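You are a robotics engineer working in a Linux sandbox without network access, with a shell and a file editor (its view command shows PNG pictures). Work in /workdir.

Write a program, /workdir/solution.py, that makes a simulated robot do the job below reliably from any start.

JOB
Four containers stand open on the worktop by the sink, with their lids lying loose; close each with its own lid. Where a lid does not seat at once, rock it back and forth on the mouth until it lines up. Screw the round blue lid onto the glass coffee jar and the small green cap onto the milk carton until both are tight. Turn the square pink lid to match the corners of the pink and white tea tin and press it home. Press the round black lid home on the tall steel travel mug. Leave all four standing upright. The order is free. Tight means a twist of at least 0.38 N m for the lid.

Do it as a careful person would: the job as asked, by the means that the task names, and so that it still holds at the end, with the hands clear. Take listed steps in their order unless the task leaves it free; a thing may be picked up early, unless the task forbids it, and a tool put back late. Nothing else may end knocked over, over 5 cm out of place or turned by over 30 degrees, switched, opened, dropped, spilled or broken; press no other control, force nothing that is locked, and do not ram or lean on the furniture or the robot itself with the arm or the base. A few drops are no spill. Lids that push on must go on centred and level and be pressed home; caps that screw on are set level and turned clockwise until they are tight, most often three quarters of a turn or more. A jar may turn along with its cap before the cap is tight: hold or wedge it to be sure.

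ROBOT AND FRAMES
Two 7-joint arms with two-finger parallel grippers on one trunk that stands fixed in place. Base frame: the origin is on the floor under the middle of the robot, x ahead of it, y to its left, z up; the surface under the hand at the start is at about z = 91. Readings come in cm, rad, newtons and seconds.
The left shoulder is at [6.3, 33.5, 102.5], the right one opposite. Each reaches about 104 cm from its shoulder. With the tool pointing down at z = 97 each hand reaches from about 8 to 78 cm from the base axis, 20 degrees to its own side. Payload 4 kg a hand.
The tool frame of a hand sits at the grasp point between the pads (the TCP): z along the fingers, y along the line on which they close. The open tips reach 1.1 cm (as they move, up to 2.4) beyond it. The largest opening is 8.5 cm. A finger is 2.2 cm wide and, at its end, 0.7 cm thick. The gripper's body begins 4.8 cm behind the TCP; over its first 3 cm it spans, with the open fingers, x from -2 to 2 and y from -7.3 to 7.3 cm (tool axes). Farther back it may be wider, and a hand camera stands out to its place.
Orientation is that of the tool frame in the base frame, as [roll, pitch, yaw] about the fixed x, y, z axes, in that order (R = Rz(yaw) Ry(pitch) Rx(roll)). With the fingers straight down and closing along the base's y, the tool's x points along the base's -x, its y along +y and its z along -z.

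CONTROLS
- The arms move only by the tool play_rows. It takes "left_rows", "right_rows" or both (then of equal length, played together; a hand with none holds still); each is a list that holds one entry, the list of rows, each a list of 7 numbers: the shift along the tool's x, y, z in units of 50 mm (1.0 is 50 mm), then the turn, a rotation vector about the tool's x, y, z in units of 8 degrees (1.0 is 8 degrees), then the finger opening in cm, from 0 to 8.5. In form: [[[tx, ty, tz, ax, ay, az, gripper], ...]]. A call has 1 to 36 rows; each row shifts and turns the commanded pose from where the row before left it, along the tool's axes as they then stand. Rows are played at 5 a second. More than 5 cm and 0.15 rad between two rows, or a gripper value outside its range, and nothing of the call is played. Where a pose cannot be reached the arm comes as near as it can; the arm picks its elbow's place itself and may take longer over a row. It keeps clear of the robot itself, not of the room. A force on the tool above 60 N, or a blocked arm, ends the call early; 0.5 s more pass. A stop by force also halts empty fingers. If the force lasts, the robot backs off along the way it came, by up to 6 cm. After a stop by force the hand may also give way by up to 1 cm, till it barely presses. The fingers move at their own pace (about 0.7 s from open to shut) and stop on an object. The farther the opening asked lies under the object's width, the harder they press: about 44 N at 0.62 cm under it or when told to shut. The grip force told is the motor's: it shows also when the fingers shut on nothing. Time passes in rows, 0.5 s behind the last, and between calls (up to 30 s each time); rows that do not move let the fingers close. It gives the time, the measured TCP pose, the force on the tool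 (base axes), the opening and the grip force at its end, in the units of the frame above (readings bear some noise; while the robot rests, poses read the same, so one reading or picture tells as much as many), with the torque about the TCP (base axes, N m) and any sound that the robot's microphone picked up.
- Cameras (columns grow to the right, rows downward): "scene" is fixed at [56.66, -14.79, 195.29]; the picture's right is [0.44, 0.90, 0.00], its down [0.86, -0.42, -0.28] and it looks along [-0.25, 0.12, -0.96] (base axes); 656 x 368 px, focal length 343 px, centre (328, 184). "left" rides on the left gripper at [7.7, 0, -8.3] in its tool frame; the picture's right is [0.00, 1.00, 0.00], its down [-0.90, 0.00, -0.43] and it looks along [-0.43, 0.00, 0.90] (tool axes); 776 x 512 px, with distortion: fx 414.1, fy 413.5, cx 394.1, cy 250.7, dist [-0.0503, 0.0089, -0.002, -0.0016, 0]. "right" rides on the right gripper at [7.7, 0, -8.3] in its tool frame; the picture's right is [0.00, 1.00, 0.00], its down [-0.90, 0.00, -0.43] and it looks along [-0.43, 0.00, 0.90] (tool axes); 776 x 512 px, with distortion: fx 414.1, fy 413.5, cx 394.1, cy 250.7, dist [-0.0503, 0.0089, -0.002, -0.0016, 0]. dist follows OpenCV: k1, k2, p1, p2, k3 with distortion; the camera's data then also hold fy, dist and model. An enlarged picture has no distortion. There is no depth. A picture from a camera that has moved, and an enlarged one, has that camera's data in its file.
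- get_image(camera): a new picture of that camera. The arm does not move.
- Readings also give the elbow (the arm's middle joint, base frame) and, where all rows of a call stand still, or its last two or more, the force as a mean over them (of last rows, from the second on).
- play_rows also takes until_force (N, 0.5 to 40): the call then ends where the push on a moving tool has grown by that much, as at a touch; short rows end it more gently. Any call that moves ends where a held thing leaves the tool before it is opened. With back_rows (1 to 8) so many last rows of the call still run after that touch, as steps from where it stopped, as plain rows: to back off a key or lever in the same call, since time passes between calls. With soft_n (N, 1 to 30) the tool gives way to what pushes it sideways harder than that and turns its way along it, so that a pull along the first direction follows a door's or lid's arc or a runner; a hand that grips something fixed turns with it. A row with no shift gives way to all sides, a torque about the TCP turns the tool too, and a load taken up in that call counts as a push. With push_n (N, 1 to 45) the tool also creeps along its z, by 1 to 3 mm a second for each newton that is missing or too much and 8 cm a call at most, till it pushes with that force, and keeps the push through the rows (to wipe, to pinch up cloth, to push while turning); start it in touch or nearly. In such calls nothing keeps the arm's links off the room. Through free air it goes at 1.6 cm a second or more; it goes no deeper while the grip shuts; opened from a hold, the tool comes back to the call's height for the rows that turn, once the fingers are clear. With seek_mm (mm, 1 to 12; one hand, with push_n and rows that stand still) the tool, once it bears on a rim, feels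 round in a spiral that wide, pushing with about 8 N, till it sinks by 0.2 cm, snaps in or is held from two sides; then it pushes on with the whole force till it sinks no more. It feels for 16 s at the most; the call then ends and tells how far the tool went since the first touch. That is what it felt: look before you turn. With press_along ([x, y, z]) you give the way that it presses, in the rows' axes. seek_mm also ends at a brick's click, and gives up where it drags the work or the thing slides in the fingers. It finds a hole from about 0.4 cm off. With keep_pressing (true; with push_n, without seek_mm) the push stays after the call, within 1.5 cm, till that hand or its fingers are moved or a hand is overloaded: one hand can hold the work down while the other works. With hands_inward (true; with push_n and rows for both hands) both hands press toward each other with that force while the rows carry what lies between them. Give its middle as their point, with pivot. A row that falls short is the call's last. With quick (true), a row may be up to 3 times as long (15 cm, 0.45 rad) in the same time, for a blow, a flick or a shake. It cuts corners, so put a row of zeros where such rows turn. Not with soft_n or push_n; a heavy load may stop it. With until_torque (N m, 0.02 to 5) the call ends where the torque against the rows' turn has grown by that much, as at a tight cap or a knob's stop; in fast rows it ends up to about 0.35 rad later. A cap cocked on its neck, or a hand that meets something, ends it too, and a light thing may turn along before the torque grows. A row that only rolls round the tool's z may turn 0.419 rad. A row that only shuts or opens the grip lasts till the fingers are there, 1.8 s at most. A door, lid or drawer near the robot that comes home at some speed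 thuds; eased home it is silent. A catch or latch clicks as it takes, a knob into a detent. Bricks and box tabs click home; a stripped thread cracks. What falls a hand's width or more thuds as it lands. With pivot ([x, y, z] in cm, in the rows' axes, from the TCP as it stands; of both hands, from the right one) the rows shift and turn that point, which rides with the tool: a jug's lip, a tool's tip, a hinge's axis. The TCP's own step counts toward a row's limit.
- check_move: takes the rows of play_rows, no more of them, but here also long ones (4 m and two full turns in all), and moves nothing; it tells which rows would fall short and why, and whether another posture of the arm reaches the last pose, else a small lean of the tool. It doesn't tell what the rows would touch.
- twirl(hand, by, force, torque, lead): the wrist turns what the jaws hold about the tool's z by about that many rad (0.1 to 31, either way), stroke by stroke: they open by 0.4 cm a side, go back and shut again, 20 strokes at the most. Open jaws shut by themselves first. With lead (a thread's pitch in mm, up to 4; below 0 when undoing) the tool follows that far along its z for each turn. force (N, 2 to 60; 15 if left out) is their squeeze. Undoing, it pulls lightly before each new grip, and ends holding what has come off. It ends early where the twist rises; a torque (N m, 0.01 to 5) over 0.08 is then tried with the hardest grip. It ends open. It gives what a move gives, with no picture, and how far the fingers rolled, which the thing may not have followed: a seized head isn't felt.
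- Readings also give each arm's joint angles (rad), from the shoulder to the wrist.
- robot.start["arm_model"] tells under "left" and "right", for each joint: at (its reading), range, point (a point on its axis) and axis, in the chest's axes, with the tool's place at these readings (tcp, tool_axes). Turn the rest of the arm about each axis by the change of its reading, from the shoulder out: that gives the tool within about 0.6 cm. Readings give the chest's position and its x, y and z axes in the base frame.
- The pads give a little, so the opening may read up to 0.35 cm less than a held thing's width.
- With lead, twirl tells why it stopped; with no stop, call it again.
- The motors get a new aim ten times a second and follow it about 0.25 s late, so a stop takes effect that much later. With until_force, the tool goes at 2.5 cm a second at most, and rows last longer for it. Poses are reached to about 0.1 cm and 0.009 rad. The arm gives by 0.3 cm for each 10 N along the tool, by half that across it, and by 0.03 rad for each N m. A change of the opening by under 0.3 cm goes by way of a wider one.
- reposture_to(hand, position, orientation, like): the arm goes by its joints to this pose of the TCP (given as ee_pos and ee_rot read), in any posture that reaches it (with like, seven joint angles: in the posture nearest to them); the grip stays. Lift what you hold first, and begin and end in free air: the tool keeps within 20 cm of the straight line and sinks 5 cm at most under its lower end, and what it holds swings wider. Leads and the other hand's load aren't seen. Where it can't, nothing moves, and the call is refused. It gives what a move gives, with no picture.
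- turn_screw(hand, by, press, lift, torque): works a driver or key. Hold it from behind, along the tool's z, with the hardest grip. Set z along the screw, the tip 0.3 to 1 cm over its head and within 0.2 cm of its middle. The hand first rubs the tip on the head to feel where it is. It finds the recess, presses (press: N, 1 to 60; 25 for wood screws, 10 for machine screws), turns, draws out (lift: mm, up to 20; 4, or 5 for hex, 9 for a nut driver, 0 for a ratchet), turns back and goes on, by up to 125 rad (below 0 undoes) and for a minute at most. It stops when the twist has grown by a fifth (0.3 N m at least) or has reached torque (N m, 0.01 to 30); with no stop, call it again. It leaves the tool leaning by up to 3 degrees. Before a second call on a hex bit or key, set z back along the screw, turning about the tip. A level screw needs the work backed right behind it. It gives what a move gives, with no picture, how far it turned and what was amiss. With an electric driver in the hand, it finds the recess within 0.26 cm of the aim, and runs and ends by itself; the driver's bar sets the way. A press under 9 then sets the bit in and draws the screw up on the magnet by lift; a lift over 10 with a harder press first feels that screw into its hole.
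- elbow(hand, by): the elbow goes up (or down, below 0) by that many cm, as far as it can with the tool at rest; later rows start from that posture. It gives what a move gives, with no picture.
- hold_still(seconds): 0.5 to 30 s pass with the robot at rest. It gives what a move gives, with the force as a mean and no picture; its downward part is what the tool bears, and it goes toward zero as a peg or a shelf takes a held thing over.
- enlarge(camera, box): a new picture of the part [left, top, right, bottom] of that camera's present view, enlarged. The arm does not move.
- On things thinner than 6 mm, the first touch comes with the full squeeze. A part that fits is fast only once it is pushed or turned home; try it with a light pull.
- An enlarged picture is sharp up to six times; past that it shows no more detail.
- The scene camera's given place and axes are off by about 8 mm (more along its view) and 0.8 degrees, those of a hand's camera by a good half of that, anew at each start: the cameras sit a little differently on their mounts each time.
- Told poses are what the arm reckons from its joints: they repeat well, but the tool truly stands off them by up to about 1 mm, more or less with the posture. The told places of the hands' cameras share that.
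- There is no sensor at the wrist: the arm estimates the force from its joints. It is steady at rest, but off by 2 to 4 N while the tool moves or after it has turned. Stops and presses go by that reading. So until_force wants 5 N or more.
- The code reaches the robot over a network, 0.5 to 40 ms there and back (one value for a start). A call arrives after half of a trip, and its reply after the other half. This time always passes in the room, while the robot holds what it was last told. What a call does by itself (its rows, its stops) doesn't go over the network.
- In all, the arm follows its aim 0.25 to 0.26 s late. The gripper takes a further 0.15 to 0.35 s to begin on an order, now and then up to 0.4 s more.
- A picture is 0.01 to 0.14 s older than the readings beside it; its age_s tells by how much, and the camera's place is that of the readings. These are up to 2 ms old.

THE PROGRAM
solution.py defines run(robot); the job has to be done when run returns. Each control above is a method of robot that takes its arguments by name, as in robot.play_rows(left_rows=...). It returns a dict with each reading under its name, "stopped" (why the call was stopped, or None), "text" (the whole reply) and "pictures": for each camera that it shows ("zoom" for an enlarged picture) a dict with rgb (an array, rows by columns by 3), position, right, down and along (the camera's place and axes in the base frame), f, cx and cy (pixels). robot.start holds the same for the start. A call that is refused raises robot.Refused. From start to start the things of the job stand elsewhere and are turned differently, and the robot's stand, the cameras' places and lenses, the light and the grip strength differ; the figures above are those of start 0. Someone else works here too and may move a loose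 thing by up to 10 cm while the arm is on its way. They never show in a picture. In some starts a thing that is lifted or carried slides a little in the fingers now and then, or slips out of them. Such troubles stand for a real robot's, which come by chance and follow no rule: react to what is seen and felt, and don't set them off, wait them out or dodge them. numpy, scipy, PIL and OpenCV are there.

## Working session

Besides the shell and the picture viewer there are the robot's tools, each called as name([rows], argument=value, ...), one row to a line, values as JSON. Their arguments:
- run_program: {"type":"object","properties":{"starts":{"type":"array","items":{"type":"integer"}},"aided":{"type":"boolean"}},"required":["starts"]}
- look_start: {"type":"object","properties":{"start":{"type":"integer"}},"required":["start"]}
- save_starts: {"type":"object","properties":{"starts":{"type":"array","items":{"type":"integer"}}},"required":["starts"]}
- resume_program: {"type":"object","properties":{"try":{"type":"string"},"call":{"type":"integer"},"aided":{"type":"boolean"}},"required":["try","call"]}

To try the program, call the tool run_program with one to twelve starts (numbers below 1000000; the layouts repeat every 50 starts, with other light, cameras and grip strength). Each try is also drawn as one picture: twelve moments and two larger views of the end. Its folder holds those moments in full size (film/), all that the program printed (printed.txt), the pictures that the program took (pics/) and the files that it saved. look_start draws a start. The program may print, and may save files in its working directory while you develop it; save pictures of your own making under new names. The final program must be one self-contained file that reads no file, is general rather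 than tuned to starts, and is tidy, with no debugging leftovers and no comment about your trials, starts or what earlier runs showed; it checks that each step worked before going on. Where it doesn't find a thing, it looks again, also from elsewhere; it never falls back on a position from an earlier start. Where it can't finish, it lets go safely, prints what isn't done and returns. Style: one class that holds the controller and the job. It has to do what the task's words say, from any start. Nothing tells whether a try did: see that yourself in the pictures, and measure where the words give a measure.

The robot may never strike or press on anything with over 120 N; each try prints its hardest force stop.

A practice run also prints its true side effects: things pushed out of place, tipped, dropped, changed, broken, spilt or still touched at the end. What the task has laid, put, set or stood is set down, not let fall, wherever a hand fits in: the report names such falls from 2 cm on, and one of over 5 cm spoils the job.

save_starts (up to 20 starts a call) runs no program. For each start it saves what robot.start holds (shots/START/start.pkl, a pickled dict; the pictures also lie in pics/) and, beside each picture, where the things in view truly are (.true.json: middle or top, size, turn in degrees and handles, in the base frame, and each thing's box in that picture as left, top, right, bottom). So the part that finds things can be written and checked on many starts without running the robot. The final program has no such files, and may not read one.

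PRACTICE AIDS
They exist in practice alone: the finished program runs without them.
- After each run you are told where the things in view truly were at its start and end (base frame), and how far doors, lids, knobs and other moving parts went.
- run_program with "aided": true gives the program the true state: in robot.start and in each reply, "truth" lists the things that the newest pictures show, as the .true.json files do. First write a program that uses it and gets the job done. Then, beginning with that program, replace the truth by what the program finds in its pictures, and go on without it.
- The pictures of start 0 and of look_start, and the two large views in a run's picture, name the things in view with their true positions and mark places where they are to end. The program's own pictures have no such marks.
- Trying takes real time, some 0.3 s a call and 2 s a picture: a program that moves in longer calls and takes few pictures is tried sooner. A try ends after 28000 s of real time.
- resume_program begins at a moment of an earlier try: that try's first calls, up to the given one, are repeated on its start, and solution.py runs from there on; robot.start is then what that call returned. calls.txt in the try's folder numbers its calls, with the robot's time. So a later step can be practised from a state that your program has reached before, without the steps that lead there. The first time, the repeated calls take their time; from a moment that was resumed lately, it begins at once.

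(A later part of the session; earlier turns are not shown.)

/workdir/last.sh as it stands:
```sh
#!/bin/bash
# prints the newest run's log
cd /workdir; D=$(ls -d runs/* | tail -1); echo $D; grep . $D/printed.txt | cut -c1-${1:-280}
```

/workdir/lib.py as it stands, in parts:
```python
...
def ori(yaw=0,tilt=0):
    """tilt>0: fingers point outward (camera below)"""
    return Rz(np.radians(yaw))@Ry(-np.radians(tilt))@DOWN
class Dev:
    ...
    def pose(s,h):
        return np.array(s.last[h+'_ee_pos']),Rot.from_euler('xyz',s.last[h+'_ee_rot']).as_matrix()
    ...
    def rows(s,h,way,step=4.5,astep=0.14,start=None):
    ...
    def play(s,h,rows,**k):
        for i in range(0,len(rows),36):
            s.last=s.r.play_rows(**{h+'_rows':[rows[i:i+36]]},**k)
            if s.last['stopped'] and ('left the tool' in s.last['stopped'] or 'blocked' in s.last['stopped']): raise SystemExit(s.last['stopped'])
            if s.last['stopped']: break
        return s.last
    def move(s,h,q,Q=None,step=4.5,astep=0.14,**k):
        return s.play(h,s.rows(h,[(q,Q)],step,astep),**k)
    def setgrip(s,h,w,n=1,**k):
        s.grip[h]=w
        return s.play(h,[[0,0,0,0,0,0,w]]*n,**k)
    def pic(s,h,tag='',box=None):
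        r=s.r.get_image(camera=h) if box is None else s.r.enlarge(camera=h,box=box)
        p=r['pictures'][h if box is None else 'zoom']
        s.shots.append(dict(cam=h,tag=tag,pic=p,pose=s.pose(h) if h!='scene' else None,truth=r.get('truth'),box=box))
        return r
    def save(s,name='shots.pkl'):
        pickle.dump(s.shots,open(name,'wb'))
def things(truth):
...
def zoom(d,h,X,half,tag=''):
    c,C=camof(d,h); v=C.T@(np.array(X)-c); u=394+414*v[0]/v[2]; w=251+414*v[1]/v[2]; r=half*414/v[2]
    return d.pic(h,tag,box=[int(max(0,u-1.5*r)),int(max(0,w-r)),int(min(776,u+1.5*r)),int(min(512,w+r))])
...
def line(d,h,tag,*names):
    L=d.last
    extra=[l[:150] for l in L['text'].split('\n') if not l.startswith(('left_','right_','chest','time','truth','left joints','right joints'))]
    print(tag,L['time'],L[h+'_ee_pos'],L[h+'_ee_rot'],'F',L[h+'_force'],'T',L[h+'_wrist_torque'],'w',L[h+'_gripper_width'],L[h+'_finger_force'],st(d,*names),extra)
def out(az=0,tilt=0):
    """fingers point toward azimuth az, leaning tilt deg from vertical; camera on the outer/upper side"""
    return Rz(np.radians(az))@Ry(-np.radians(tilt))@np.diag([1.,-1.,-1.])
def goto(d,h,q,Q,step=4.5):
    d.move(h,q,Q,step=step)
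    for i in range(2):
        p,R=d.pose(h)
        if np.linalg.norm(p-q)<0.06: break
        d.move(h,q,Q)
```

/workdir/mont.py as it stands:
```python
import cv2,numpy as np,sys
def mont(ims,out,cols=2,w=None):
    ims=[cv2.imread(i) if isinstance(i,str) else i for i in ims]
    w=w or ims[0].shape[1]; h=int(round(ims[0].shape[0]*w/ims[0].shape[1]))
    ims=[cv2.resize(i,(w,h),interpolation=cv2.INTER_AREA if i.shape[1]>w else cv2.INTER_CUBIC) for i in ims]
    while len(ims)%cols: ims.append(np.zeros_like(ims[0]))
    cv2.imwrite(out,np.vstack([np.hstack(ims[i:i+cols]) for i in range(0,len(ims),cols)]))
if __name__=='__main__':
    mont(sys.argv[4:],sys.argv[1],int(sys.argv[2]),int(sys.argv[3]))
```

```bash
cd /workdir && ./last.sh; P=$(ls -d runs/* | tail -1)/pics; python3 mont.py tmp/a.png 4 480 $(ls $P/*.png | tail -8)
```

```text
runs/007_start50
r 17.5 [27.99, -0.02, 95.45] [-3.14, 0.003, 2.969] F [0.1, 1.2, 0.6] T [-0.04, -0.01, 0.16] w 4.52 0.1 green:[28.0, 0.0, 91.5] y90.0 t0 z[91.0, 92.1] carton:[50.8, -14.5, 101.1] y93.0 t0 z[91.0, 111.3] []
r 18.8 [27.95, -0.02, 93.58] [-3.142, -0.002, 2.964] F [1.3, 0.5, 0.8] T [0.04, 0.34, 0.05] w 4.52 0.1 green:[28.0, 0.0, 91.5] y90.0 t0 z[91.0, 92.1] carton:[50.8, -14.5, 101.1] y93.0 t0 z[91.0, 111.3] []
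grip 20.6 [27.95, -0.01, 93.61] [-3.142, -0.002, 2.964] F [1.4, 0.5, 0.8] T [0.14, 0.33, 0.0] w 2.68 37.3 green:[28.0, -0.1, 91.6] y90.0 t0 z[91.0, 92.1] carton:[50.8, -14.5, 101.1] y93.0 t0 z[91.0, 111.3] []
r 22.3 [27.92, -0.13, 117.01] [3.14, -0.002, 2.964] F [-0.1, 0.9, 0.8] T [-0.03, 0.15, -0.08] w 2.68 38.0 green:[28.0, -0.2, 115.0] y90.0 t0 z[114.4, 115.5] carton:[50.8, -14.5, 101.1] y93.0 t0 z[91.0, 111.3] []
r 24.2 [51.03, -14.46, 116.97] [3.137, 0.0, 2.965] F [-1.0, 0.6, 0.5] T [0.02, -0.17, 0.02] w 2.68 38.1 green:[51.1, -14.4, 114.9] y90.0 t0 z[114.4, 115.5] carton:[50.8, -14.5, 101.1] y93.0 t0 z[91.0, 111.3] []
r 26.9 [50.76, -14.44, 114.71] [3.136, 0.004, 2.971] F [0.8, 0.7, -0.7] T [-0.06, 0.2, 0.14] w 2.68 37.4 green:[50.8, -14.4, 112.6] y90.0 t0 z[112.1, 113.2] carton:[50.8, -14.5, 101.1] y93.0 t0 z[91.0, 111.3] []
r 29.2 [50.66, -14.59, 114.36] [3.133, -0.005, 2.971] F [-0.3, 0.2, 1.1] T [0.09, 0.13, 0.09] w 2.68 37.8 green:[50.7, -14.6, 112.3] y90.0 t1 z[111.7, 112.9] carton:[50.8, -14.5, 101.1] y93.0 t0 z[91.0, 111.3] []
push 32.7 [50.67, -14.49, 113.46] [3.136, -0.002, 2.97] F [0.7, 2.0, 4.8] T [-0.2, 0.05, 0.04] w 2.68 37.8 green:[50.7, -14.5, 111.4] y90.0 t0 z[110.8, 112.0] carton:[50.7, -14.4, 101.2] y93.0 t0 z[91.0, 111.3] []
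turn0 34.7 [50.68, -14.52, 113.45] [3.136, -0.003, 2.621] F [0.2, 0.9, 3.3] T [0.12, 0.07, -0.12] w 2.68 38.3 green:[50.7, -14.5, 111.4] y71.0 t1 z[110.8, 112.0] carton:[50.7, -14.5, 101.2] y93.0 t0 z[91.0, 111.3] []
turn1 36.7 [50.69, -14.47, 113.42] [3.135, -0.004, 2.271] F [0.9, 0.4, 4.6] T [0.45, 0.06, 0.0] w 2.68 37.6 green:[50.7, -14.5, 111.4] y51.0 t0 z[110.8, 111.9] carton:[50.7, -14.5, 101.2] y93.0 t0 z[91.0, 111.3] []
turn2 38.6 [50.74, -14.48, 113.4] [3.135, -0.005, 1.922] F [-0.4, 0.3, 3.2] T [0.53, -0.11, -0.01] w 2.68 37.2 green:[50.7, -14.6, 111.4] y31.0 t0 z[110.8, 111.9] carton:[50.7, -14.5, 101.2] y92.0 t0 z[91.0, 111.4] []
turn3 40.5 [50.78, -14.47, 113.38] [3.138, -0.007, 1.576] F [1.4, -0.4, 4.6] T [0.52, 0.09, -0.17] w 2.68 37.8 green:[50.7, -14.6, 111.3] y11.0 t0 z[110.8, 111.9] carton:[50.7, -14.5, 101.2] y92.0 t0 z[91.0, 111.4] []
turn4 42.5 [50.74, -14.48, 113.35] [3.138, -0.005, 1.222] F [0.6, -0.9, 3.0] T [0.7, -0.38, -0.15] w 2.68 37.5 green:[50.6, -14.6, 111.3] y-9.0 t0 z[110.7, 111.9] carton:[50.6, -14.5, 101.2] y94.0 t0 z[91.0, 111.4] []
turn5 44.4 [50.76, -14.54, 113.35] [3.138, -0.005, 0.876] F [0.3, -1.5, 2.9] T [0.29, -0.25, -0.18] w 2.68 38.0 green:[50.6, -14.6, 111.3] y-29.0 t1 z[110.7, 111.9] carton:[50.6, -14.5, 101.2] y94.0 t0 z[91.0, 111.4] []
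turn6 46.3 [50.75, -14.56, 113.32] [3.141, -0.003, 0.525] F [1.8, -2.4, 3.1] T [0.22, 0.02, -0.07] w 2.68 38.3 green:[50.6, -14.6, 111.3] y-49.0 t1 z[110.7, 111.8] carton:[50.6, -14.5, 101.2] y94.0 t0 z[91.0, 111.4] []
turn7 48.3 [50.71, -14.56, 113.3] [-3.141, -0.004, 0.173] F [0.4, -3.6, 3.9] T [0.35, 0.01, -0.1] w 2.68 37.3 green:[50.5, -14.5, 111.2] y-69.0 t1 z[110.7, 111.8] carton:[50.5, -14.5, 101.2] y95.0 t0 z[91.0, 111.4] []
turn8 50.2 [50.68, -14.58, 113.27] [-3.14, 0.002, -0.173] F [-0.8, -3.8, 1.4] T [0.39, -0.09, -0.18] w 2.68 37.6 green:[50.5, -14.5, 111.2] y-88.0 t1 z[110.6, 111.8] carton:[50.5, -14.5, 101.2] y95.0 t0 z[91.0, 111.4] []
turn9 52.1 [50.68, -14.58, 113.24] [-3.138, 0.005, -0.517] F [-1.1, -3.5, 1.3] T [0.17, 0.29, -0.06] w 2.68 37.9 green:[50.5, -14.5, 111.2] y-107.0 t1 z[110.6, 111.8] carton:[50.5, -14.4, 101.2] y95.0 t0 z[91.0, 111.3] []
turn10 54.1 [50.69, -14.6, 113.21] [-3.14, 0.009, -0.868] F [-0.3, -4.8, 1.5] T [0.3, 0.45, -0.12] w 2.68 38.0 green:[50.5, -14.4, 111.2] y-127.0 t0 z[110.6, 111.7] carton:[50.5, -14.4, 101.2] y95.0 t0 z[91.0, 111.3] []
turn11 56.0 [50.67, -14.63, 113.19] [-3.14, 0.012, -1.22] F [0.4, -3.4, 1.7] T [0.3, 0.29, -0.22] w 2.68 37.8 green:[50.5, -14.4, 111.1] y-148.0 t0 z[110.6, 111.7] carton:[50.6, -14.4, 101.2] y95.0 t0 z[91.0, 111.3] []
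turn12 58.0 [50.7, -14.51, 113.18] [3.138, 0.013, -1.573] F [0.6, -2.0, -2.3] T [0.6, 0.33, -0.12] w 2.68 37.5 green:[50.6, -14.3, 111.1] y-168.0 t0 z[110.6, 111.7] carton:[50.6, -14.3, 101.1] y82.0 t0 z[91.0, 111.3] []
turn13 59.9 [50.73, -14.59, 113.18] [3.137, 0.012, -1.92] F [-1.4, -3.5, -2.3] T [0.51, -0.04, -0.22] w 2.68 37.6 green:[50.7, -14.4, 111.1] y172.0 t0 z[110.6, 111.7] carton:[50.7, -14.4, 101.2] y62.0 t0 z[91.0, 111.3] []
turn14 61.8 [50.73, -14.54, 113.18] [3.133, 0.014, -2.267] F [-0.9, -1.0, -1.2] T [0.28, 0.1, -0.06] w 2.68 37.9 green:[50.8, -14.3, 111.1] y152.0 t0 z[110.6, 111.7] carton:[50.8, -14.3, 101.2] y43.0 t0 z[91.0, 111.3] []
turn15 63.8 [50.69, -14.53, 113.19] [3.133, 0.014, -2.616] F [0.0, 0.6, -2.7] T [0.12, -0.07, -0.16] w 2.68 38.0 green:[50.8, -14.4, 111.1] y132.0 t0 z[110.6, 111.7] carton:[50.8, -14.4, 101.2] y23.0 t0 z[91.0, 111.3] []
open 66.0 [50.67, -14.57, 113.22] [3.131, 0.0, -2.616] F [0.3, -1.1, 1.0] T [0.26, 0.34, -0.11] w 8.53 0.0 green:[50.7, -14.3, 111.1] y132.0 t0 z[110.6, 111.7] carton:[50.7, -14.3, 101.1] y23.0 t0 z[91.0, 111.3] []
up 66.9 [50.62, -14.5, 118.05] [3.135, 0.0, -2.616] F [0.8, -1.3, 0.6] T [0.48, 0.15, -0.11] w 8.53 0.1 green:[50.7, -14.3, 111.1] y132.0 t0 z[110.6, 111.7] carton:[50.7, -14.3, 101.1] y23.0 t0 z[91.0, 111.3] []
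r 72.4 [32.07, -26.94, 99.87] [3.137, 0.002, 1.822] F [1.2, 2.7, 0.2] T [-0.19, 0.25, 0.19] w 8.53 0.2 pink:[30.0, -28.0, 91.9] y90.0 t0 z[91.0, 92.8] tin:[58.0, -27.3, 96.6] y-4.0 t0 z[91.0, 102.3] ['right hand out of reach, approached as far as the arm can: row 2 (row 2: joint 
r 77.3 [29.93, -28.17, 92.74] [3.137, -0.004, 1.587] F [0.8, 3.2, -0.5] T [-0.17, 0.27, 0.29] w 8.53 0.0 pink:[30.0, -28.0, 91.9] y90.0 t0 z[91.0, 92.8] tin:[58.0, -27.3, 96.6] y-4.0 t0 z[91.0, 102.3] []
grip 79.1 [29.93, -28.18, 92.79] [3.14, -0.004, 1.587] F [1.4, 2.8, -0.5] T [-0.31, 0.3, 0.14] w 8.16 37.6 pink:[29.8, -28.0, 91.9] y91.0 t0 z[91.0, 92.9] tin:[58.0, -27.3, 96.6] y-4.0 t0 z[91.0, 102.3] []
r 79.8 [29.79, -28.25, 93.75] [-3.141, -0.004, 1.587] F [1.8, 3.1, -1.0] T [-0.4, 0.4, 0.03] w 8.16 37.5 pink:[29.7, -28.1, 92.9] y91.0 t0 z[92.0, 93.8] tin:[58.0, -27.3, 96.6] y-4.0 t0 z[91.0, 102.3] ['right hand out of reach, approached as far as the arm can: row 1 (row 1: join
r 80.6 [30.01, -28.34, 93.84] [-3.141, -0.004, 1.587] F [1.2, 3.2, -0.6] T [-0.31, 0.11, 0.0] w 8.16 37.5 pink:[29.9, -28.2, 93.0] y91.0 t0 z[92.1, 93.9] tin:[58.0, -27.3, 96.6] y-4.0 t0 z[91.0, 102.3] ['right hand out of reach, approached as far as the arm can: row 1 (row 1: joi
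r 82.8 [30.49, -28.64, 94.1] [3.136, -0.012, 1.595] F [-0.1, 2.8, -0.6] T [-0.44, 0.06, 0.12] w 8.16 37.1 pink:[30.4, -28.5, 93.2] y91.0 t1 z[92.3, 94.2] tin:[58.0, -27.3, 96.6] y-4.0 t0 z[91.0, 102.3] ['right hand out of reach, approached as far as the arm can: row 1 (row 1: joi
r 85.1 [30.94, -28.9, 94.02] [3.129, -0.009, 1.595] F [0.0, 3.2, -0.3] T [-0.24, -0.02, 0.06] w 8.16 37.5 pink:[30.9, -28.8, 93.2] y91.0 t0 z[92.2, 94.1] tin:[58.0, -27.3, 96.6] y-4.0 t0 z[91.0, 102.3] ['right hand out of reach, approached as far as the arm can: row 1 (row 1: joi
push 88.6 [30.94, -28.83, 92.75] [3.135, -0.004, 1.595] F [1.8, 4.3, 5.5] T [-0.52, 0.47, 0.0] w 8.16 37.6 pink:[30.9, -28.7, 91.9] y91.0 t0 z[91.0, 92.8] tin:[58.0, -27.3, 96.6] y-4.0 t0 z[91.0, 102.3] []
push10 90.8 [30.95, -28.83, 92.75] [3.135, -0.005, 1.595] F [0.5, 4.9, 10.2] T [-0.48, 0.24, -0.01] w 8.16 37.3 pink:[30.9, -28.7, 91.9] y91.0 t0 z[91.0, 92.8] tin:[58.0, -27.3, 96.6] y-4.0 t0 z[91.0, 102.3] []
push15 92.9 [30.95, -28.83, 92.75] [3.135, -0.007, 1.595] F [0.9, 3.1, 15.9] T [0.17, 0.52, 0.13] w 8.16 37.8 pink:[30.9, -28.7, 91.9] y91.0 t0 z[91.0, 92.8] tin:[58.0, -27.3, 96.6] y-4.0 t0 z[91.0, 102.3] []
push20 95.1 [30.95, -28.83, 92.74] [3.133, -0.007, 1.595] F [-0.2, 4.0, 18.0] T [-0.33, 0.14, 0.05] w 8.16 37.6 pink:[30.9, -28.7, 91.9] y91.0 t0 z[91.0, 92.8] tin:[58.0, -27.3, 96.6] y-4.0 t0 z[91.0, 102.3] []
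push25 97.2 [30.95, -28.83, 92.67] [3.129, -0.007, 1.595] F [-1.7, 4.5, 25.3] T [-0.27, 0.25, 0.26] w 8.16 37.8 pink:[30.9, -28.7, 91.9] y91.0 t0 z[91.0, 92.8] tin:[58.0, -27.3, 96.6] y-4.0 t0 z[91.0, 102.3] []
push30 99.3 [30.95, -28.84, 92.32] [3.136, -0.005, 1.593] F [-1.9, 4.2, 29.2] T [-0.34, 0.33, 0.19] w 8.16 37.7 pink:[30.9, -28.7, 91.9] y91.0 t0 z[91.0, 92.8] tin:[58.0, -27.3, 96.6] y-4.0 t0 z[91.0, 102.3] []
push35 101.5 [30.96, -28.84, 92.3] [3.14, -0.004, 1.594] F [-2.4, 4.8, 34.1] T [-0.31, 0.36, 0.1] w 8.16 37.4 pink:[30.9, -28.7, 91.9] y91.0 t0 z[91.0, 92.8] tin:[58.0, -27.3, 96.6] y-4.0 t0 z[91.0, 102.3] []
push40 103.6 [30.96, -28.84, 92.3] [3.14, -0.002, 1.594] F [-2.7, 5.2, 39.1] T [-0.43, 0.43, 0.08] w 8.16 38.1 pink:[30.9, -28.7, 91.9] y91.0 t0 z[91.0, 92.8] tin:[58.0, -27.3, 96.6] y-4.0 t0 z[91.0, 102.3] []
open 105.3 [31.01, -28.87, 92.32] [3.14, -0.002, 1.594] F [0.5, 1.7, -0.1] T [-0.08, 0.14, -0.01] w 8.53 0.1 pink:[30.9, -28.7, 91.9] y91.0 t0 z[91.0, 92.8] tin:[58.0, -27.3, 96.6] y-4.0 t0 z[91.0, 102.3] []
up 106.3 [30.87, -28.97, 95.06] [3.131, -0.01, 1.602] F [0.9, 3.6, -1.6] T [-0.37, -0.09, -0.06] w 8.53 0.0 pink:[30.9, -28.7, 91.9] y91.0 t0 z[91.0, 92.8] tin:[58.0, -27.3, 96.6] y-4.0 t0 z[91.0, 102.3] ['right hand out of reach, approached as far as the arm can: row 2 (row 2: j
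```

View /workdir/tmp/a.png

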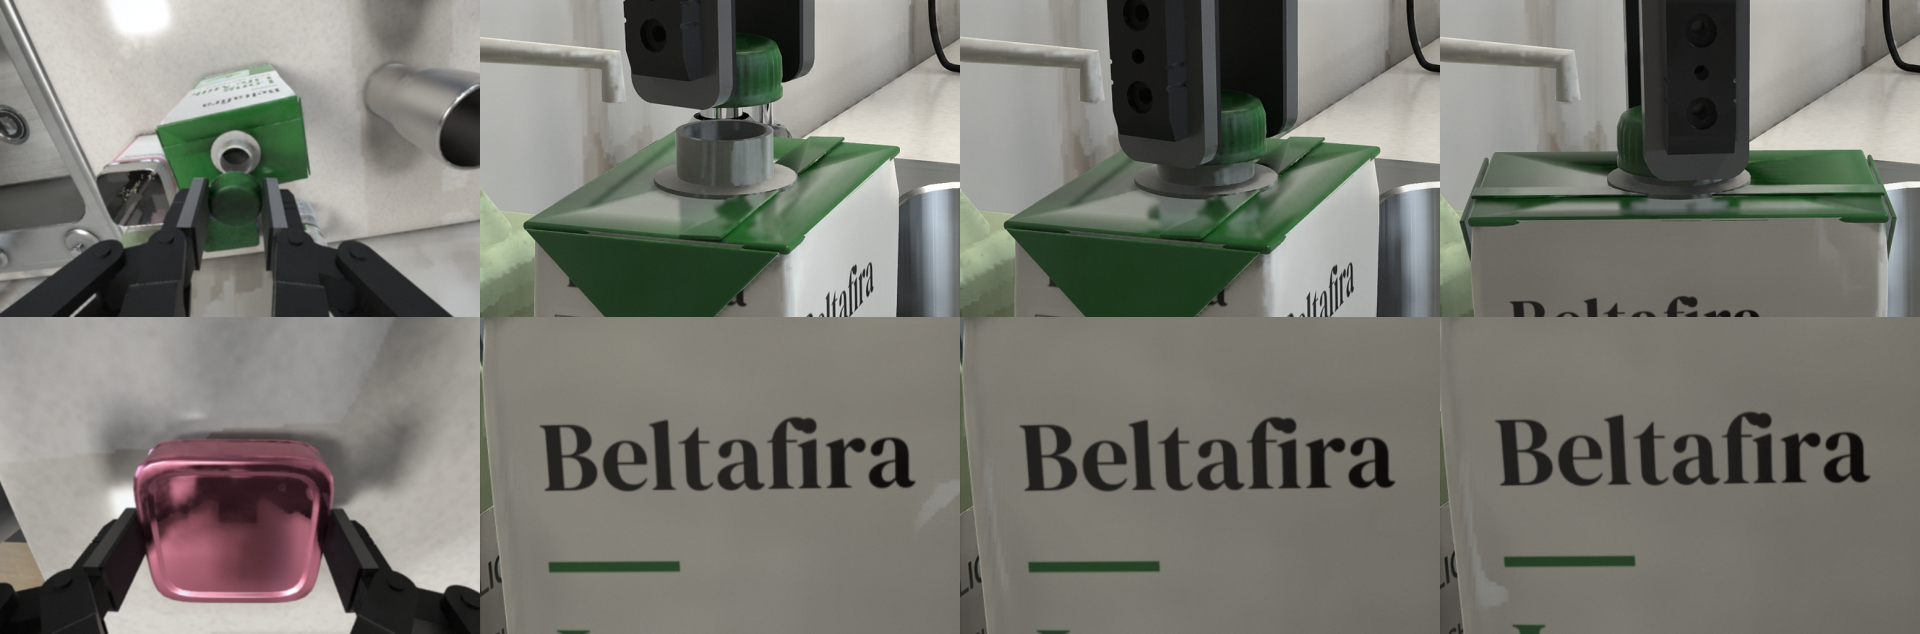

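```bash
cd /workdir && grep -o "right hand out.*" runs/007_start50/printed.txt | head -3; python3 - <<'EOF'
import pickle,numpy as np
from scipy.spatial.transform import Rotation as Rot
np.set_printoptions(precision=3,suppress=True)
for s in (0,10):
  d=pickle.load(open(f'/workdir/shots/{s}/start.pkl','rb'))
  for h in('left','right'):
    m=d['arm_model'][h]
    R=np.eye(3);t=np.zeros(3)
    print(h,np.round(m['at'],2))
    for i in range(7):
        a=np.array(m['axis'][i]);a/=np.linalg.norm(a);p=np.array(m['point'][i])
        if s==0: print(i+1,R@p+t,R@a)
        r=Rot.from_rotvec(-m['at'][i]*a).as_matrix()
        t=R@(p-r@p)+t;R=R@r
    print(R@m['tcp']+t,(R@np.array(m['tool_axes']).T).T.tolist() if 0 else (R@np.array(m['tool_axes']).T).T.round(3).tolist())
for s in range(20):
    d=pickle.load(open(f'/workdir/shots/{s}/start.pkl','rb')); print(d['left_joint angles'],d['right_joint angles'])
EOF
```

```text
right hand out of reach, approached as far as the arm can: row 2 (row 2: joint 6, 7 at its end (1 is at the shoulder); short by 2.4 cm and 0.122 rad)']
right hand out of reach, approached as far as the arm can: row 1 (row 1: joint 6, 7 at its end (1 is at the shoulder); short by 3.1 cm and 0.0 rad)']
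right hand out of reach, approached as far as the arm can: row 1 (row 1: joint 6, 7 at its end (1 is at the shoulder); short by 3.9 cm and 0.017 rad)']
left [ 0.55  0.17 -0.1   1.1   0.02  1.87  2.5 ]
1 [  6.    33.   -12.84] [ 0.  0. -1.]
2 [ 6.    33.539  0.   ] [0. 1. 0.]
3 [ 6.001 34.173 21.033] [-0. -0.  1.]
4 [ 6.002 33.538 42.077] [ 0.  1. -0.]
5 [ 6.003 32.896 62.919] [-0.  0.  1.]
6 [ 6.001 32.883 73.517] [ 0.  1. -0.]
7 [ 6.001 32.866 90.267] [-0.  0.  1.]
[  5.999  32.86  104.467] [[-1.0, -0.0, -0.0], [0.0, -1.0, 0.0], [-0.0, 0.0, 1.0]]
right [ 1.61 -0.22  0.9   1.4   0.18  1.88  2.47]
1 [  6.   -33.   -12.84] [0. 0. 1.]
2 [  5.999 -33.54    0.   ] [-0.  1.  0.]
3 [  5.996 -34.177  21.039] [-0. -0. -1.]
4 [  5.994 -33.533  42.078] [-0.  1.  0.]
5 [  6.001 -32.894  62.921] [ 0.  0. -1.]
6 [  5.996 -32.879  73.513] [-0.  1.  0.]
7 [  5.996 -32.862  90.263] [-0.  0. -1.]
[  5.997 -32.862 104.463] [[-1.0, -0.0, 0.0], [0.0, -1.0, -0.0], [0.0, -0.0, 1.0]]
left [-0.08  0.12  0.6   1.18 -0.07  1.87 -2.49]
[  5.993  32.869 104.459] [[-1.0, -0.0, -0.0], [0.0, -1.0, 0.0], [-0.0, 0.0, 1.0]]
right [ 0.51  0.03  0.    1.26 -0.    1.85  2.63]
[  5.987 -32.872 104.457] [[-1.0, -0.0, 0.0], [0.0, -1.0, 0.0], [0.0, 0.0, 1.0]]
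[0.548, 0.168, -0.101, 1.101, 0.017, 1.873, 2.501] [1.611, -0.22, 0.895, 1.396, 0.182, 1.88, 2.471]
[0.543, 0.084, -0.017, 1.197, 0.002, 1.859, 2.581] [1.892, -0.178, 1.166, 1.339, 0.171, 1.869, 2.461]
[0.597, 0.188, -0.061, 1.075, 0.012, 1.878, 2.491] [0.536, 0.009, 0.042, 1.276, -0.002, 1.854, 2.639]
[0.513, 0.105, -0.072, 1.175, 0.007, 1.862, 2.559] [0.541, 0.016, 0.04, 1.272, 0.0, 1.854, 2.641]
[0.515, 0.131, -0.098, 1.145, 0.014, 1.866, 2.532] [0.522, 0.084, -0.04, 1.201, 0.003, 1.859, 2.581]
[0.504, 0.08, -0.038, 1.119, 0.005, 1.941, 2.599] [0.541, 0.134, -0.072, 1.141, 0.01, 1.866, 2.532]
[0.663, 0.222, -0.009, 1.031, 0.002, 1.888, 2.471] [1.513, -0.185, 0.857, 1.388, 0.145, 1.871, 2.519]
[0.435, 0.182, -0.26, 1.091, 0.049, 1.874, 2.463] [0.545, 0.017, 0.042, 1.269, -0.002, 1.854, 2.639]
[0.728, 0.278, 0.026, 0.956, -0.009, 1.908, 2.436] [0.531, 0.059, -0.009, 1.225, 0.0, 1.857, 2.602]
[0.419, 0.162, -0.237, 1.037, 0.04, 1.95, 2.503] [0.504, 0.019, 0.0, 1.267, 0.0, 1.854, 2.637]
[-0.08, 0.117, 0.597, 1.178, -0.068, 1.866, -2.487] [0.51, 0.028, 0.0, 1.26, 0.0, 1.855, 2.63]
[0.518, 0.105, -0.066, 1.176, 0.007, 1.862, 2.56] [0.559, 0.143, -0.058, 1.129, 0.009, 1.868, 2.527]
[0.469, 0.089, -0.105, 1.194, 0.009, 1.859, 2.571] [0.597, -0.007, 0.113, 1.295, 0.007, 1.861, 2.66]
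[0.475, 0.134, -0.152, 1.141, 0.021, 1.866, 2.524] [0.51, 0.103, -0.07, 1.176, 0.005, 1.861, 2.562]
[0.585, 0.126, -0.01, 1.15, 0.002, 1.866, 2.548] [0.52, 0.037, 0.002, 1.25, 0.0, 1.855, 2.623]
[0.557, 0.175, -0.098, 1.093, 0.017, 1.874, 2.496] [0.518, 0.072, -0.033, 1.211, 0.002, 1.857, 2.592]
[0.555, 0.161, -0.082, 1.108, 0.014, 1.873, 2.508] [0.497, 0.061, -0.045, 1.223, 0.003, 1.857, 2.601]
[0.637, 0.23, -0.052, 1.021, 0.012, 1.89, 2.456] [0.52, 0.042, -0.002, 1.246, 0.0, 1.855, 2.623]
[0.499, 0.065, -0.047, 1.22, 0.003, 1.857, 2.597] [0.501, 0.072, -0.052, 1.211, 0.003, 1.857, 2.59]
[0.581, 0.016, 0.082, 1.272, -0.002, 1.854, 2.641] [0.574, 0.175, -0.075, 1.094, 0.012, 1.874, 2.499]
```

```bash
cd /workdir && cat > solution.py <<'EOF'
import sys,os
sys.path.insert(0,'/workdir')
from lib import *
def run(robot):
  try:
    d=Dev(robot)
    T=things(robot.start['truth'])
    d.play('left',d.rows('left',[([35,30,120],ori(80)),([35,30,120],out(-30,0))]))
    d.play('right',d.rows('right',[([30,-28,120],ori(-80)),([30,-28,120],out(0,0))]))
    for h,lid,con,zg,az0,az1,top in [('right','pink','tin',92.6,0,-4,102.3),('left','black','mug',93.4,180,180,106.3)]:
        L=lambda t: line(d,h,t,lid,con)
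        J=np.array(T[con]['centre']); c=np.array(T[lid]['centre'])
        if lid=='black':
            az0=az1=0
            d.move('right',[35,-28,120],out(40,20)); d.move('right',[44,-12,116],out(60,75))
        Q=out(az0,0)
        d.move(h,[c[0],c[1],115],Q)
        goto(d,h,[c[0],c[1],96],Q); L('r')
        goto(d,h,[c[0],c[1],zg],Q,step=0.5); L('r')
        d.setgrip(h,0,2); L('grip')
        d.move(h,[c[0],c[1],115],Q); L('r')
        Q=out(az1,0)
        d.move(h,[J[0]-5,J[1],115],Q); L('r')
        d.pic(h)
        goto(d,h,[J[0],J[1],top+zg-91+0.8],Q,step=1); L('r')
        if lid=='black': zoom(d,'right',[J[0],J[1],top+1],3.5)
        else: d.pic(h)
        TT=things(d.last['truth']); e=np.array(TT[con]['centre'])-TT[lid]['centre']; e[2]=-0.4
        goto(d,h,d.pose(h)[0]+e,Q); L('r')
        d.play(h,[[0,0,0,0,0,0,0]]*15,push_n=5); L('push')
        if lid=='black': zoom(d,'right',[J[0],J[1],top+1],3.5)
        for f in (10,15,20):
            d.play(h,[[0,0,0,0,0,0,0]]*8,push_n=f); L('push%d'%f)
        d.setgrip(h,8.5,2); L('open')
        d.move(h,d.pose(h)[0]+[0,0,3.5]); L('up')
        d.setgrip(h,0,2); L('shut')
        for f in (10,20,25,30,35,40,45):
            d.play(h,[[0,0,0,0,0,0,0]]*10,push_n=f); L('push%d'%f)
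        if lid=='black': zoom(d,'right',[J[0],J[1],top+1],3.5)
        d.move(h,np.r_[d.pose(h)[0][:2],115]); L('up')
        d.setgrip(h,8.5,2)
        d.move(h,[J[0]-5,J[1],115]); d.pic(h)
    d.save()
  finally: print('\n'*3000)
EOF
```

```text
(no output)
```

run_program(starts=[50], aided=true)

```text
start 50: the program crashed; ended at 59 s after 31 calls; force stops 0; side effects: none; picture: runs/008_start50/film.png
truly, at the start (base frame, cm): coffee jar middle [38.0, 4.4, 99.1], turned 65.0 degrees; tea tin middle [58.0, -27.3, 96.6], turned -4.0 degrees; long life milk carton middle [50.8, -14.5, 101.1], turned 93.0 degrees; travel mug middle [53.8, 5.3, 98.6], turned 71.0 degrees; lid middle [28.0, -14.0, 92.3], turned 90.0 degrees; lid middle [30.0, -28.0, 91.9], turned 90.0 degrees; lid middle [28.0, 16.0, 92.5], turned 90.0 degrees; lid middle [28.0, 0.0, 91.5], turned 90.0 degrees; washing-up liquid pump middle [66.7, -29.2, 109.4], slid to -0.0 (shut 0.0, open 1.3); lid middle [72.0, -9.2, 112.0], turned 90.0 degrees; water bottle middle [72.0, -9.2, 101.6], turned 90.0 degrees; washing-up liquid middle [67.8, -29.2, 98.6], turned 90.0 degrees
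truly, at the end (base frame, cm): coffee jar middle [38.0, 4.4, 99.1], turned 65.0 degrees; tea tin middle [58.1, -27.2, 96.6], turned -4.0 degrees; long life milk carton middle [50.8, -14.5, 101.1], turned 93.0 degrees; travel mug middle [53.8, 5.3, 98.6], turned 71.0 degrees; lid middle [58.1, -27.2, 101.7], turned 86.0 degrees; washing-up liquid pump middle [66.7, -29.2, 109.4], slid to -0.0 (shut 0.0, open 1.3); washing-up liquid middle [67.8, -29.2, 98.6], turned 90.0 degrees; sponge middle [72.0, -20.2, 92.6]; lid middle [72.0, -9.2, 112.0], turned 90.0 degrees; water bottle middle [72.0, -9.2, 101.6], turned 90.0 degrees; plug middle [72.2, -47.1, 92.6], turned -90.0 degrees; lid middle [28.0, 16.0, 92.5], turned 90.0 degrees; lid middle [28.0, -14.0, 92.3], turned 90.0 degrees; lid middle [28.0, 0.0, 91.5], turned 90.0 degrees
truly, parts that move: washing-up liquid pump slides from 0 (shut) to 13 (open) mm: -0 at the start, -0 to -0 on the way, -0 at the end






































































































































































































































































































































































































































































































































































































































































































































































































































































































































































































































































































































































































































































































































































































































































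





















































































































































































































































































































































































































































































































































































































































































































































































































































































































































































































stopped in row 3 (right hand): the held thing left the tool; the commanded pose is now the measured one
```

```bash
cd /workdir && ./last.sh | sed 's/ T \[[^]]*\]//'; P=$(ls -d runs/* | tail -1)/pics; python3 mont.py tmp/a.png 3 640 $(ls $P/*.png | tail -8)
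```

```text
runs/008_start50
r 12.7 [30.03, -27.96, 95.99] [3.141, 0.002, 0.002] F [-0.6, -3.1, 1.6] w 8.53 0.0 pink:[30.0, -28.0, 91.9] y90.0 t0 z[91.0, 92.8] tin:[58.0, -27.3, 96.6] y-4.0 t0 z[91.0, 102.3] []
r 16.2 [29.95, -27.98, 92.59] [-3.14, 0.0, 0.002] F [-1.0, -3.0, 2.2] w 8.53 0.1 pink:[30.0, -28.0, 91.9] y90.0 t0 z[91.0, 92.8] tin:[58.0, -27.3, 96.6] y-4.0 t0 z[91.0, 102.3] []
grip 18.1 [29.93, -28.0, 92.59] [-3.138, -0.001, 0.001] F [-0.9, -3.2, 1.9] w 8.16 37.3 pink:[30.0, -28.0, 91.9] y90.0 t0 z[91.0, 92.8] tin:[58.0, -27.3, 96.6] y-4.0 t0 z[91.0, 102.3] []
r 19.6 [29.97, -28.05, 115.01] [-3.136, 0.0, 0.003] F [-0.8, -4.3, 0.8] w 8.16 37.9 pink:[30.1, -28.1, 114.3] y90.0 t0 z[113.4, 115.3] tin:[58.0, -27.3, 96.6] y-4.0 t0 z[91.0, 102.3] []
r 21.6 [53.11, -27.41, 114.93] [3.136, 0.003, -0.071] F [-2.7, -4.0, 0.5] w 8.16 37.4 pink:[53.2, -27.4, 114.2] y86.0 t0 z[113.3, 115.2] tin:[58.0, -27.3, 96.6] y-4.0 t0 z[91.0, 102.3] []
r 24.6 [57.99, -27.34, 104.67] [3.14, -0.004, -0.072] F [0.1, -3.2, 1.6] w 8.16 37.7 pink:[58.1, -27.3, 104.0] y86.0 t0 z[103.1, 104.9] tin:[58.0, -27.3, 96.6] y-4.0 t0 z[91.0, 102.3] []
r 26.1 [57.88, -27.36, 104.3] [-3.14, 0.004, -0.072] F [-0.6, -2.3, 1.4] w 8.16 37.4 pink:[58.0, -27.3, 103.6] y86.0 t0 z[102.7, 104.5] tin:[58.0, -27.3, 96.6] y-4.0 t0 z[91.0, 102.3] []
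push 29.6 [57.81, -27.34, 102.8] [-3.14, 0.004, -0.072] F [-0.3, -3.7, 3.0] w 8.16 37.6 pink:[57.9, -27.3, 102.1] y86.0 t0 z[101.2, 103.0] tin:[58.0, -27.3, 96.6] y-4.0 t0 z[91.0, 102.3] []
push10 31.8 [57.83, -27.34, 102.51] [-3.139, 0.0, -0.072] F [-2.0, -3.2, 9.5] w 8.16 37.6 pink:[57.9, -27.3, 101.8] y86.0 t0 z[100.9, 102.7] tin:[57.9, -27.3, 96.6] y-4.0 t0 z[91.0, 102.3] []
push15 33.9 [57.86, -27.34, 102.39] [-3.141, -0.002, -0.072] F [-3.6, -3.3, 14.3] w 8.16 37.5 pink:[57.9, -27.3, 101.7] y86.0 t0 z[100.8, 102.6] tin:[57.9, -27.3, 96.6] y-4.0 t0 z[91.0, 102.3] ['heard: snap']
push20 36.0 [57.86, -27.35, 102.39] [-3.14, -0.004, -0.072] F [-4.8, -3.5, 20.6] w 8.16 37.4 pink:[57.9, -27.3, 101.7] y86.0 t0 z[100.8, 102.6] tin:[57.9, -27.3, 96.6] y-4.0 t0 z[91.0, 102.3] []
open 38.0 [57.9, -27.36, 102.4] [3.141, -0.004, -0.072] F [-2.2, -3.7, 2.0] w 8.53 0.2 pink:[58.0, -27.3, 101.7] y86.0 t0 z[100.8, 102.6] tin:[58.0, -27.3, 96.6] y-4.0 t0 z[91.0, 102.3] []
up 38.7 [57.79, -27.28, 104.88] [3.141, -0.004, -0.072] F [-0.7, -2.2, -0.3] w 8.53 0.0 pink:[58.0, -27.3, 101.7] y86.0 t0 z[100.8, 102.6] tin:[58.0, -27.3, 96.6] y-4.0 t0 z[91.0, 102.3] []
shut 40.7 [57.87, -27.46, 105.08] [-3.138, -0.002, -0.072] F [-0.7, -5.2, 4.8] w 0.0 27.7 pink:[58.0, -27.3, 101.7] y86.0 t0 z[100.8, 102.6] tin:[58.0, -27.3, 96.7] y-4.0 t0 z[91.0, 102.3] []
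push10 43.2 [57.87, -27.47, 105.06] [-3.138, -0.004, -0.072] F [-0.9, -5.0, 9.1] w 0.0 28.3 pink:[58.0, -27.3, 101.7] y86.0 t0 z[100.8, 102.6] tin:[58.0, -27.3, 96.6] y-4.0 t0 z[91.0, 102.3] []
push20 45.7 [57.86, -27.47, 105.04] [-3.136, -0.009, -0.07] F [-2.9, -4.5, 20.0] w 0.0 28.0 pink:[58.0, -27.3, 101.7] y86.0 t0 z[100.8, 102.6] tin:[58.0, -27.3, 96.6] y-4.0 t0 z[91.0, 102.3] []
push25 48.3 [57.87, -27.47, 105.03] [-3.135, -0.011, -0.07] F [-4.2, -4.5, 24.7] w 0.0 28.4 pink:[58.0, -27.3, 101.7] y86.0 t0 z[100.8, 102.6] tin:[58.0, -27.3, 96.6] y-4.0 t0 z[91.0, 102.3] []
push30 50.8 [57.88, -27.46, 105.03] [-3.135, -0.012, -0.07] F [-5.3, -4.8, 29.8] w 0.0 27.5 pink:[58.0, -27.3, 101.7] y86.0 t0 z[100.8, 102.6] tin:[58.0, -27.3, 96.6] y-4.0 t0 z[91.0, 102.3] []
push35 53.3 [57.9, -27.45, 105.0] [-3.133, -0.014, -0.07] F [-6.3, -4.6, 36.2] w 0.0 27.9 pink:[58.1, -27.3, 101.7] y86.0 t0 z[100.8, 102.6] tin:[58.1, -27.3, 96.6] y-4.0 t0 z[91.0, 102.3] []
push40 55.9 [57.92, -27.45, 105.0] [-3.131, -0.014, -0.07] F [-6.4, -4.6, 39.5] w 0.0 28.3 pink:[58.1, -27.3, 101.7] y86.0 t0 z[100.8, 102.6] tin:[58.1, -27.3, 96.6] y-4.0 t0 z[91.0, 102.3] []
push45 58.4 [57.93, -27.45, 105.0] [-3.131, -0.015, -0.07] F [-6.3, -4.6, 44.2] w 0.0 27.5 pink:[58.1, -27.2, 101.7] y86.0 t0 z[100.8, 102.6] tin:[58.1, -27.2, 96.6] y-4.0 t0 z[91.0, 102.3] []
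stopped in row 3 (right hand): the held thing left the tool; the commanded pose is now the measured one
```

View /workdir/tmp/a.png

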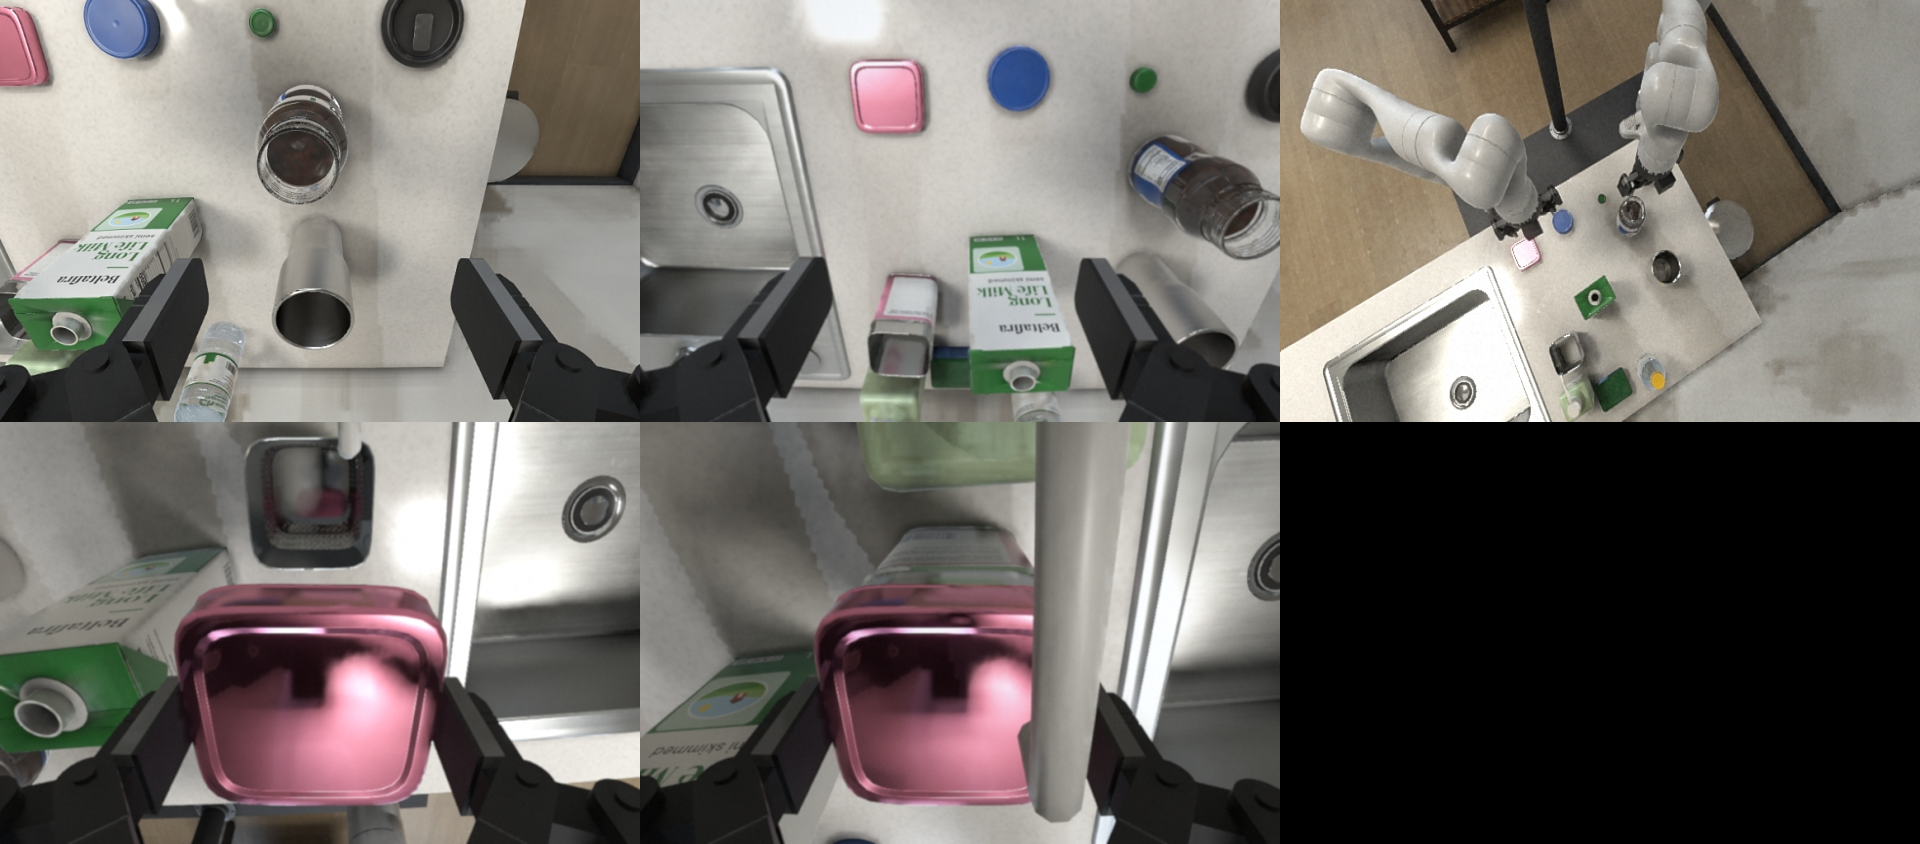

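```bash
cd /workdir && python3 - <<'EOF'
s=open('solution.py').read()
s=s.replace("  try:\n","  sys.stdout=open('log.txt','w',buffering=1)\n  if 1:\n").replace("  finally: print('\\n'*3000)\n","")
s=s.replace("('right','pink','tin',92.6,0,-4,102.3),","").replace("[0,0,3.5]","[0,0,5]")
s=s.replace("        d.move(h,np.r_[d.pose(h)[0][:2],115]); L('up')","        d.grip[h]=0.5; d.move(h,np.r_[d.pose(h)[0][:2],117]); L('up')").replace("J[1],115]); d.pic","J[1],118]); d.pic").replace("[J[0]-5,J[1],115],Q","[J[0]-5,J[1],118],Q")
open('solution.py','w').write(s)
EOF
cat > last.sh <<'EOF'
#!/bin/bash
cd /workdir; D=$(ls -d runs/* | tail -1); echo $D; cat $D/log.txt $D/printed.txt 2>/dev/null| grep . | cut -c1-${1:-280}
EOF
```

```text
(no output)
```

run_program(starts=[50], aided=true)

```text
start 50: the program ran to its end; ended at 68 s after 38 calls; force stops 0; side effects: none; picture: runs/009_start50/film.png
truly, at the start (base frame, cm): coffee jar middle [38.0, 4.4, 99.1], turned 65.0 degrees; tea tin middle [58.0, -27.3, 96.6], turned -4.0 degrees; long life milk carton middle [50.8, -14.5, 101.1], turned 93.0 degrees; travel mug middle [53.8, 5.3, 98.6], turned 71.0 degrees; lid middle [28.0, -14.0, 92.3], turned 90.0 degrees; lid middle [30.0, -28.0, 91.9], turned 90.0 degrees; lid middle [28.0, 16.0, 92.5], turned 90.0 degrees; lid middle [28.0, 0.0, 91.5], turned 90.0 degrees; washing-up liquid pump middle [66.7, -29.2, 109.4], slid to -0.0 (shut 0.0, open 1.3); lid middle [72.0, -9.2, 112.0], turned 90.0 degrees; water bottle middle [72.0, -9.2, 101.6], turned 90.0 degrees; washing-up liquid middle [67.8, -29.2, 98.6], turned 90.0 degrees
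truly, at the end (base frame, cm): coffee jar middle [38.0, 4.4, 99.1], turned 65.0 degrees; tea tin middle [58.0, -27.3, 96.6], turned -4.0 degrees; long life milk carton middle [50.8, -14.5, 101.1], turned 93.0 degrees; travel mug middle [53.9, 4.3, 98.6], turned 71.0 degrees; lid middle [53.9, 4.3, 107.0], turned 90.0 degrees; lid middle [72.0, -9.2, 112.0], turned 90.0 degrees; lid middle [28.0, -14.0, 92.3], turned 90.0 degrees; washing-up liquid pump middle [66.7, -29.2, 109.4], slid to -0.0 (shut 0.0, open 1.3); lid middle [28.0, 0.0, 91.5], turned 90.0 degrees; lid middle [30.0, -28.0, 91.9], turned 90.0 degrees; water bottle middle [72.0, -9.2, 101.6], turned 90.0 degrees; washing-up liquid middle [67.8, -29.2, 98.6], turned 90.0 degrees; sponge middle [72.0, -20.2, 92.6]
truly, parts that move: washing-up liquid pump slides from 0 (shut) to 13 (open) mm: -0 at the start, -0 to -0 on the way, -0 at the end
```

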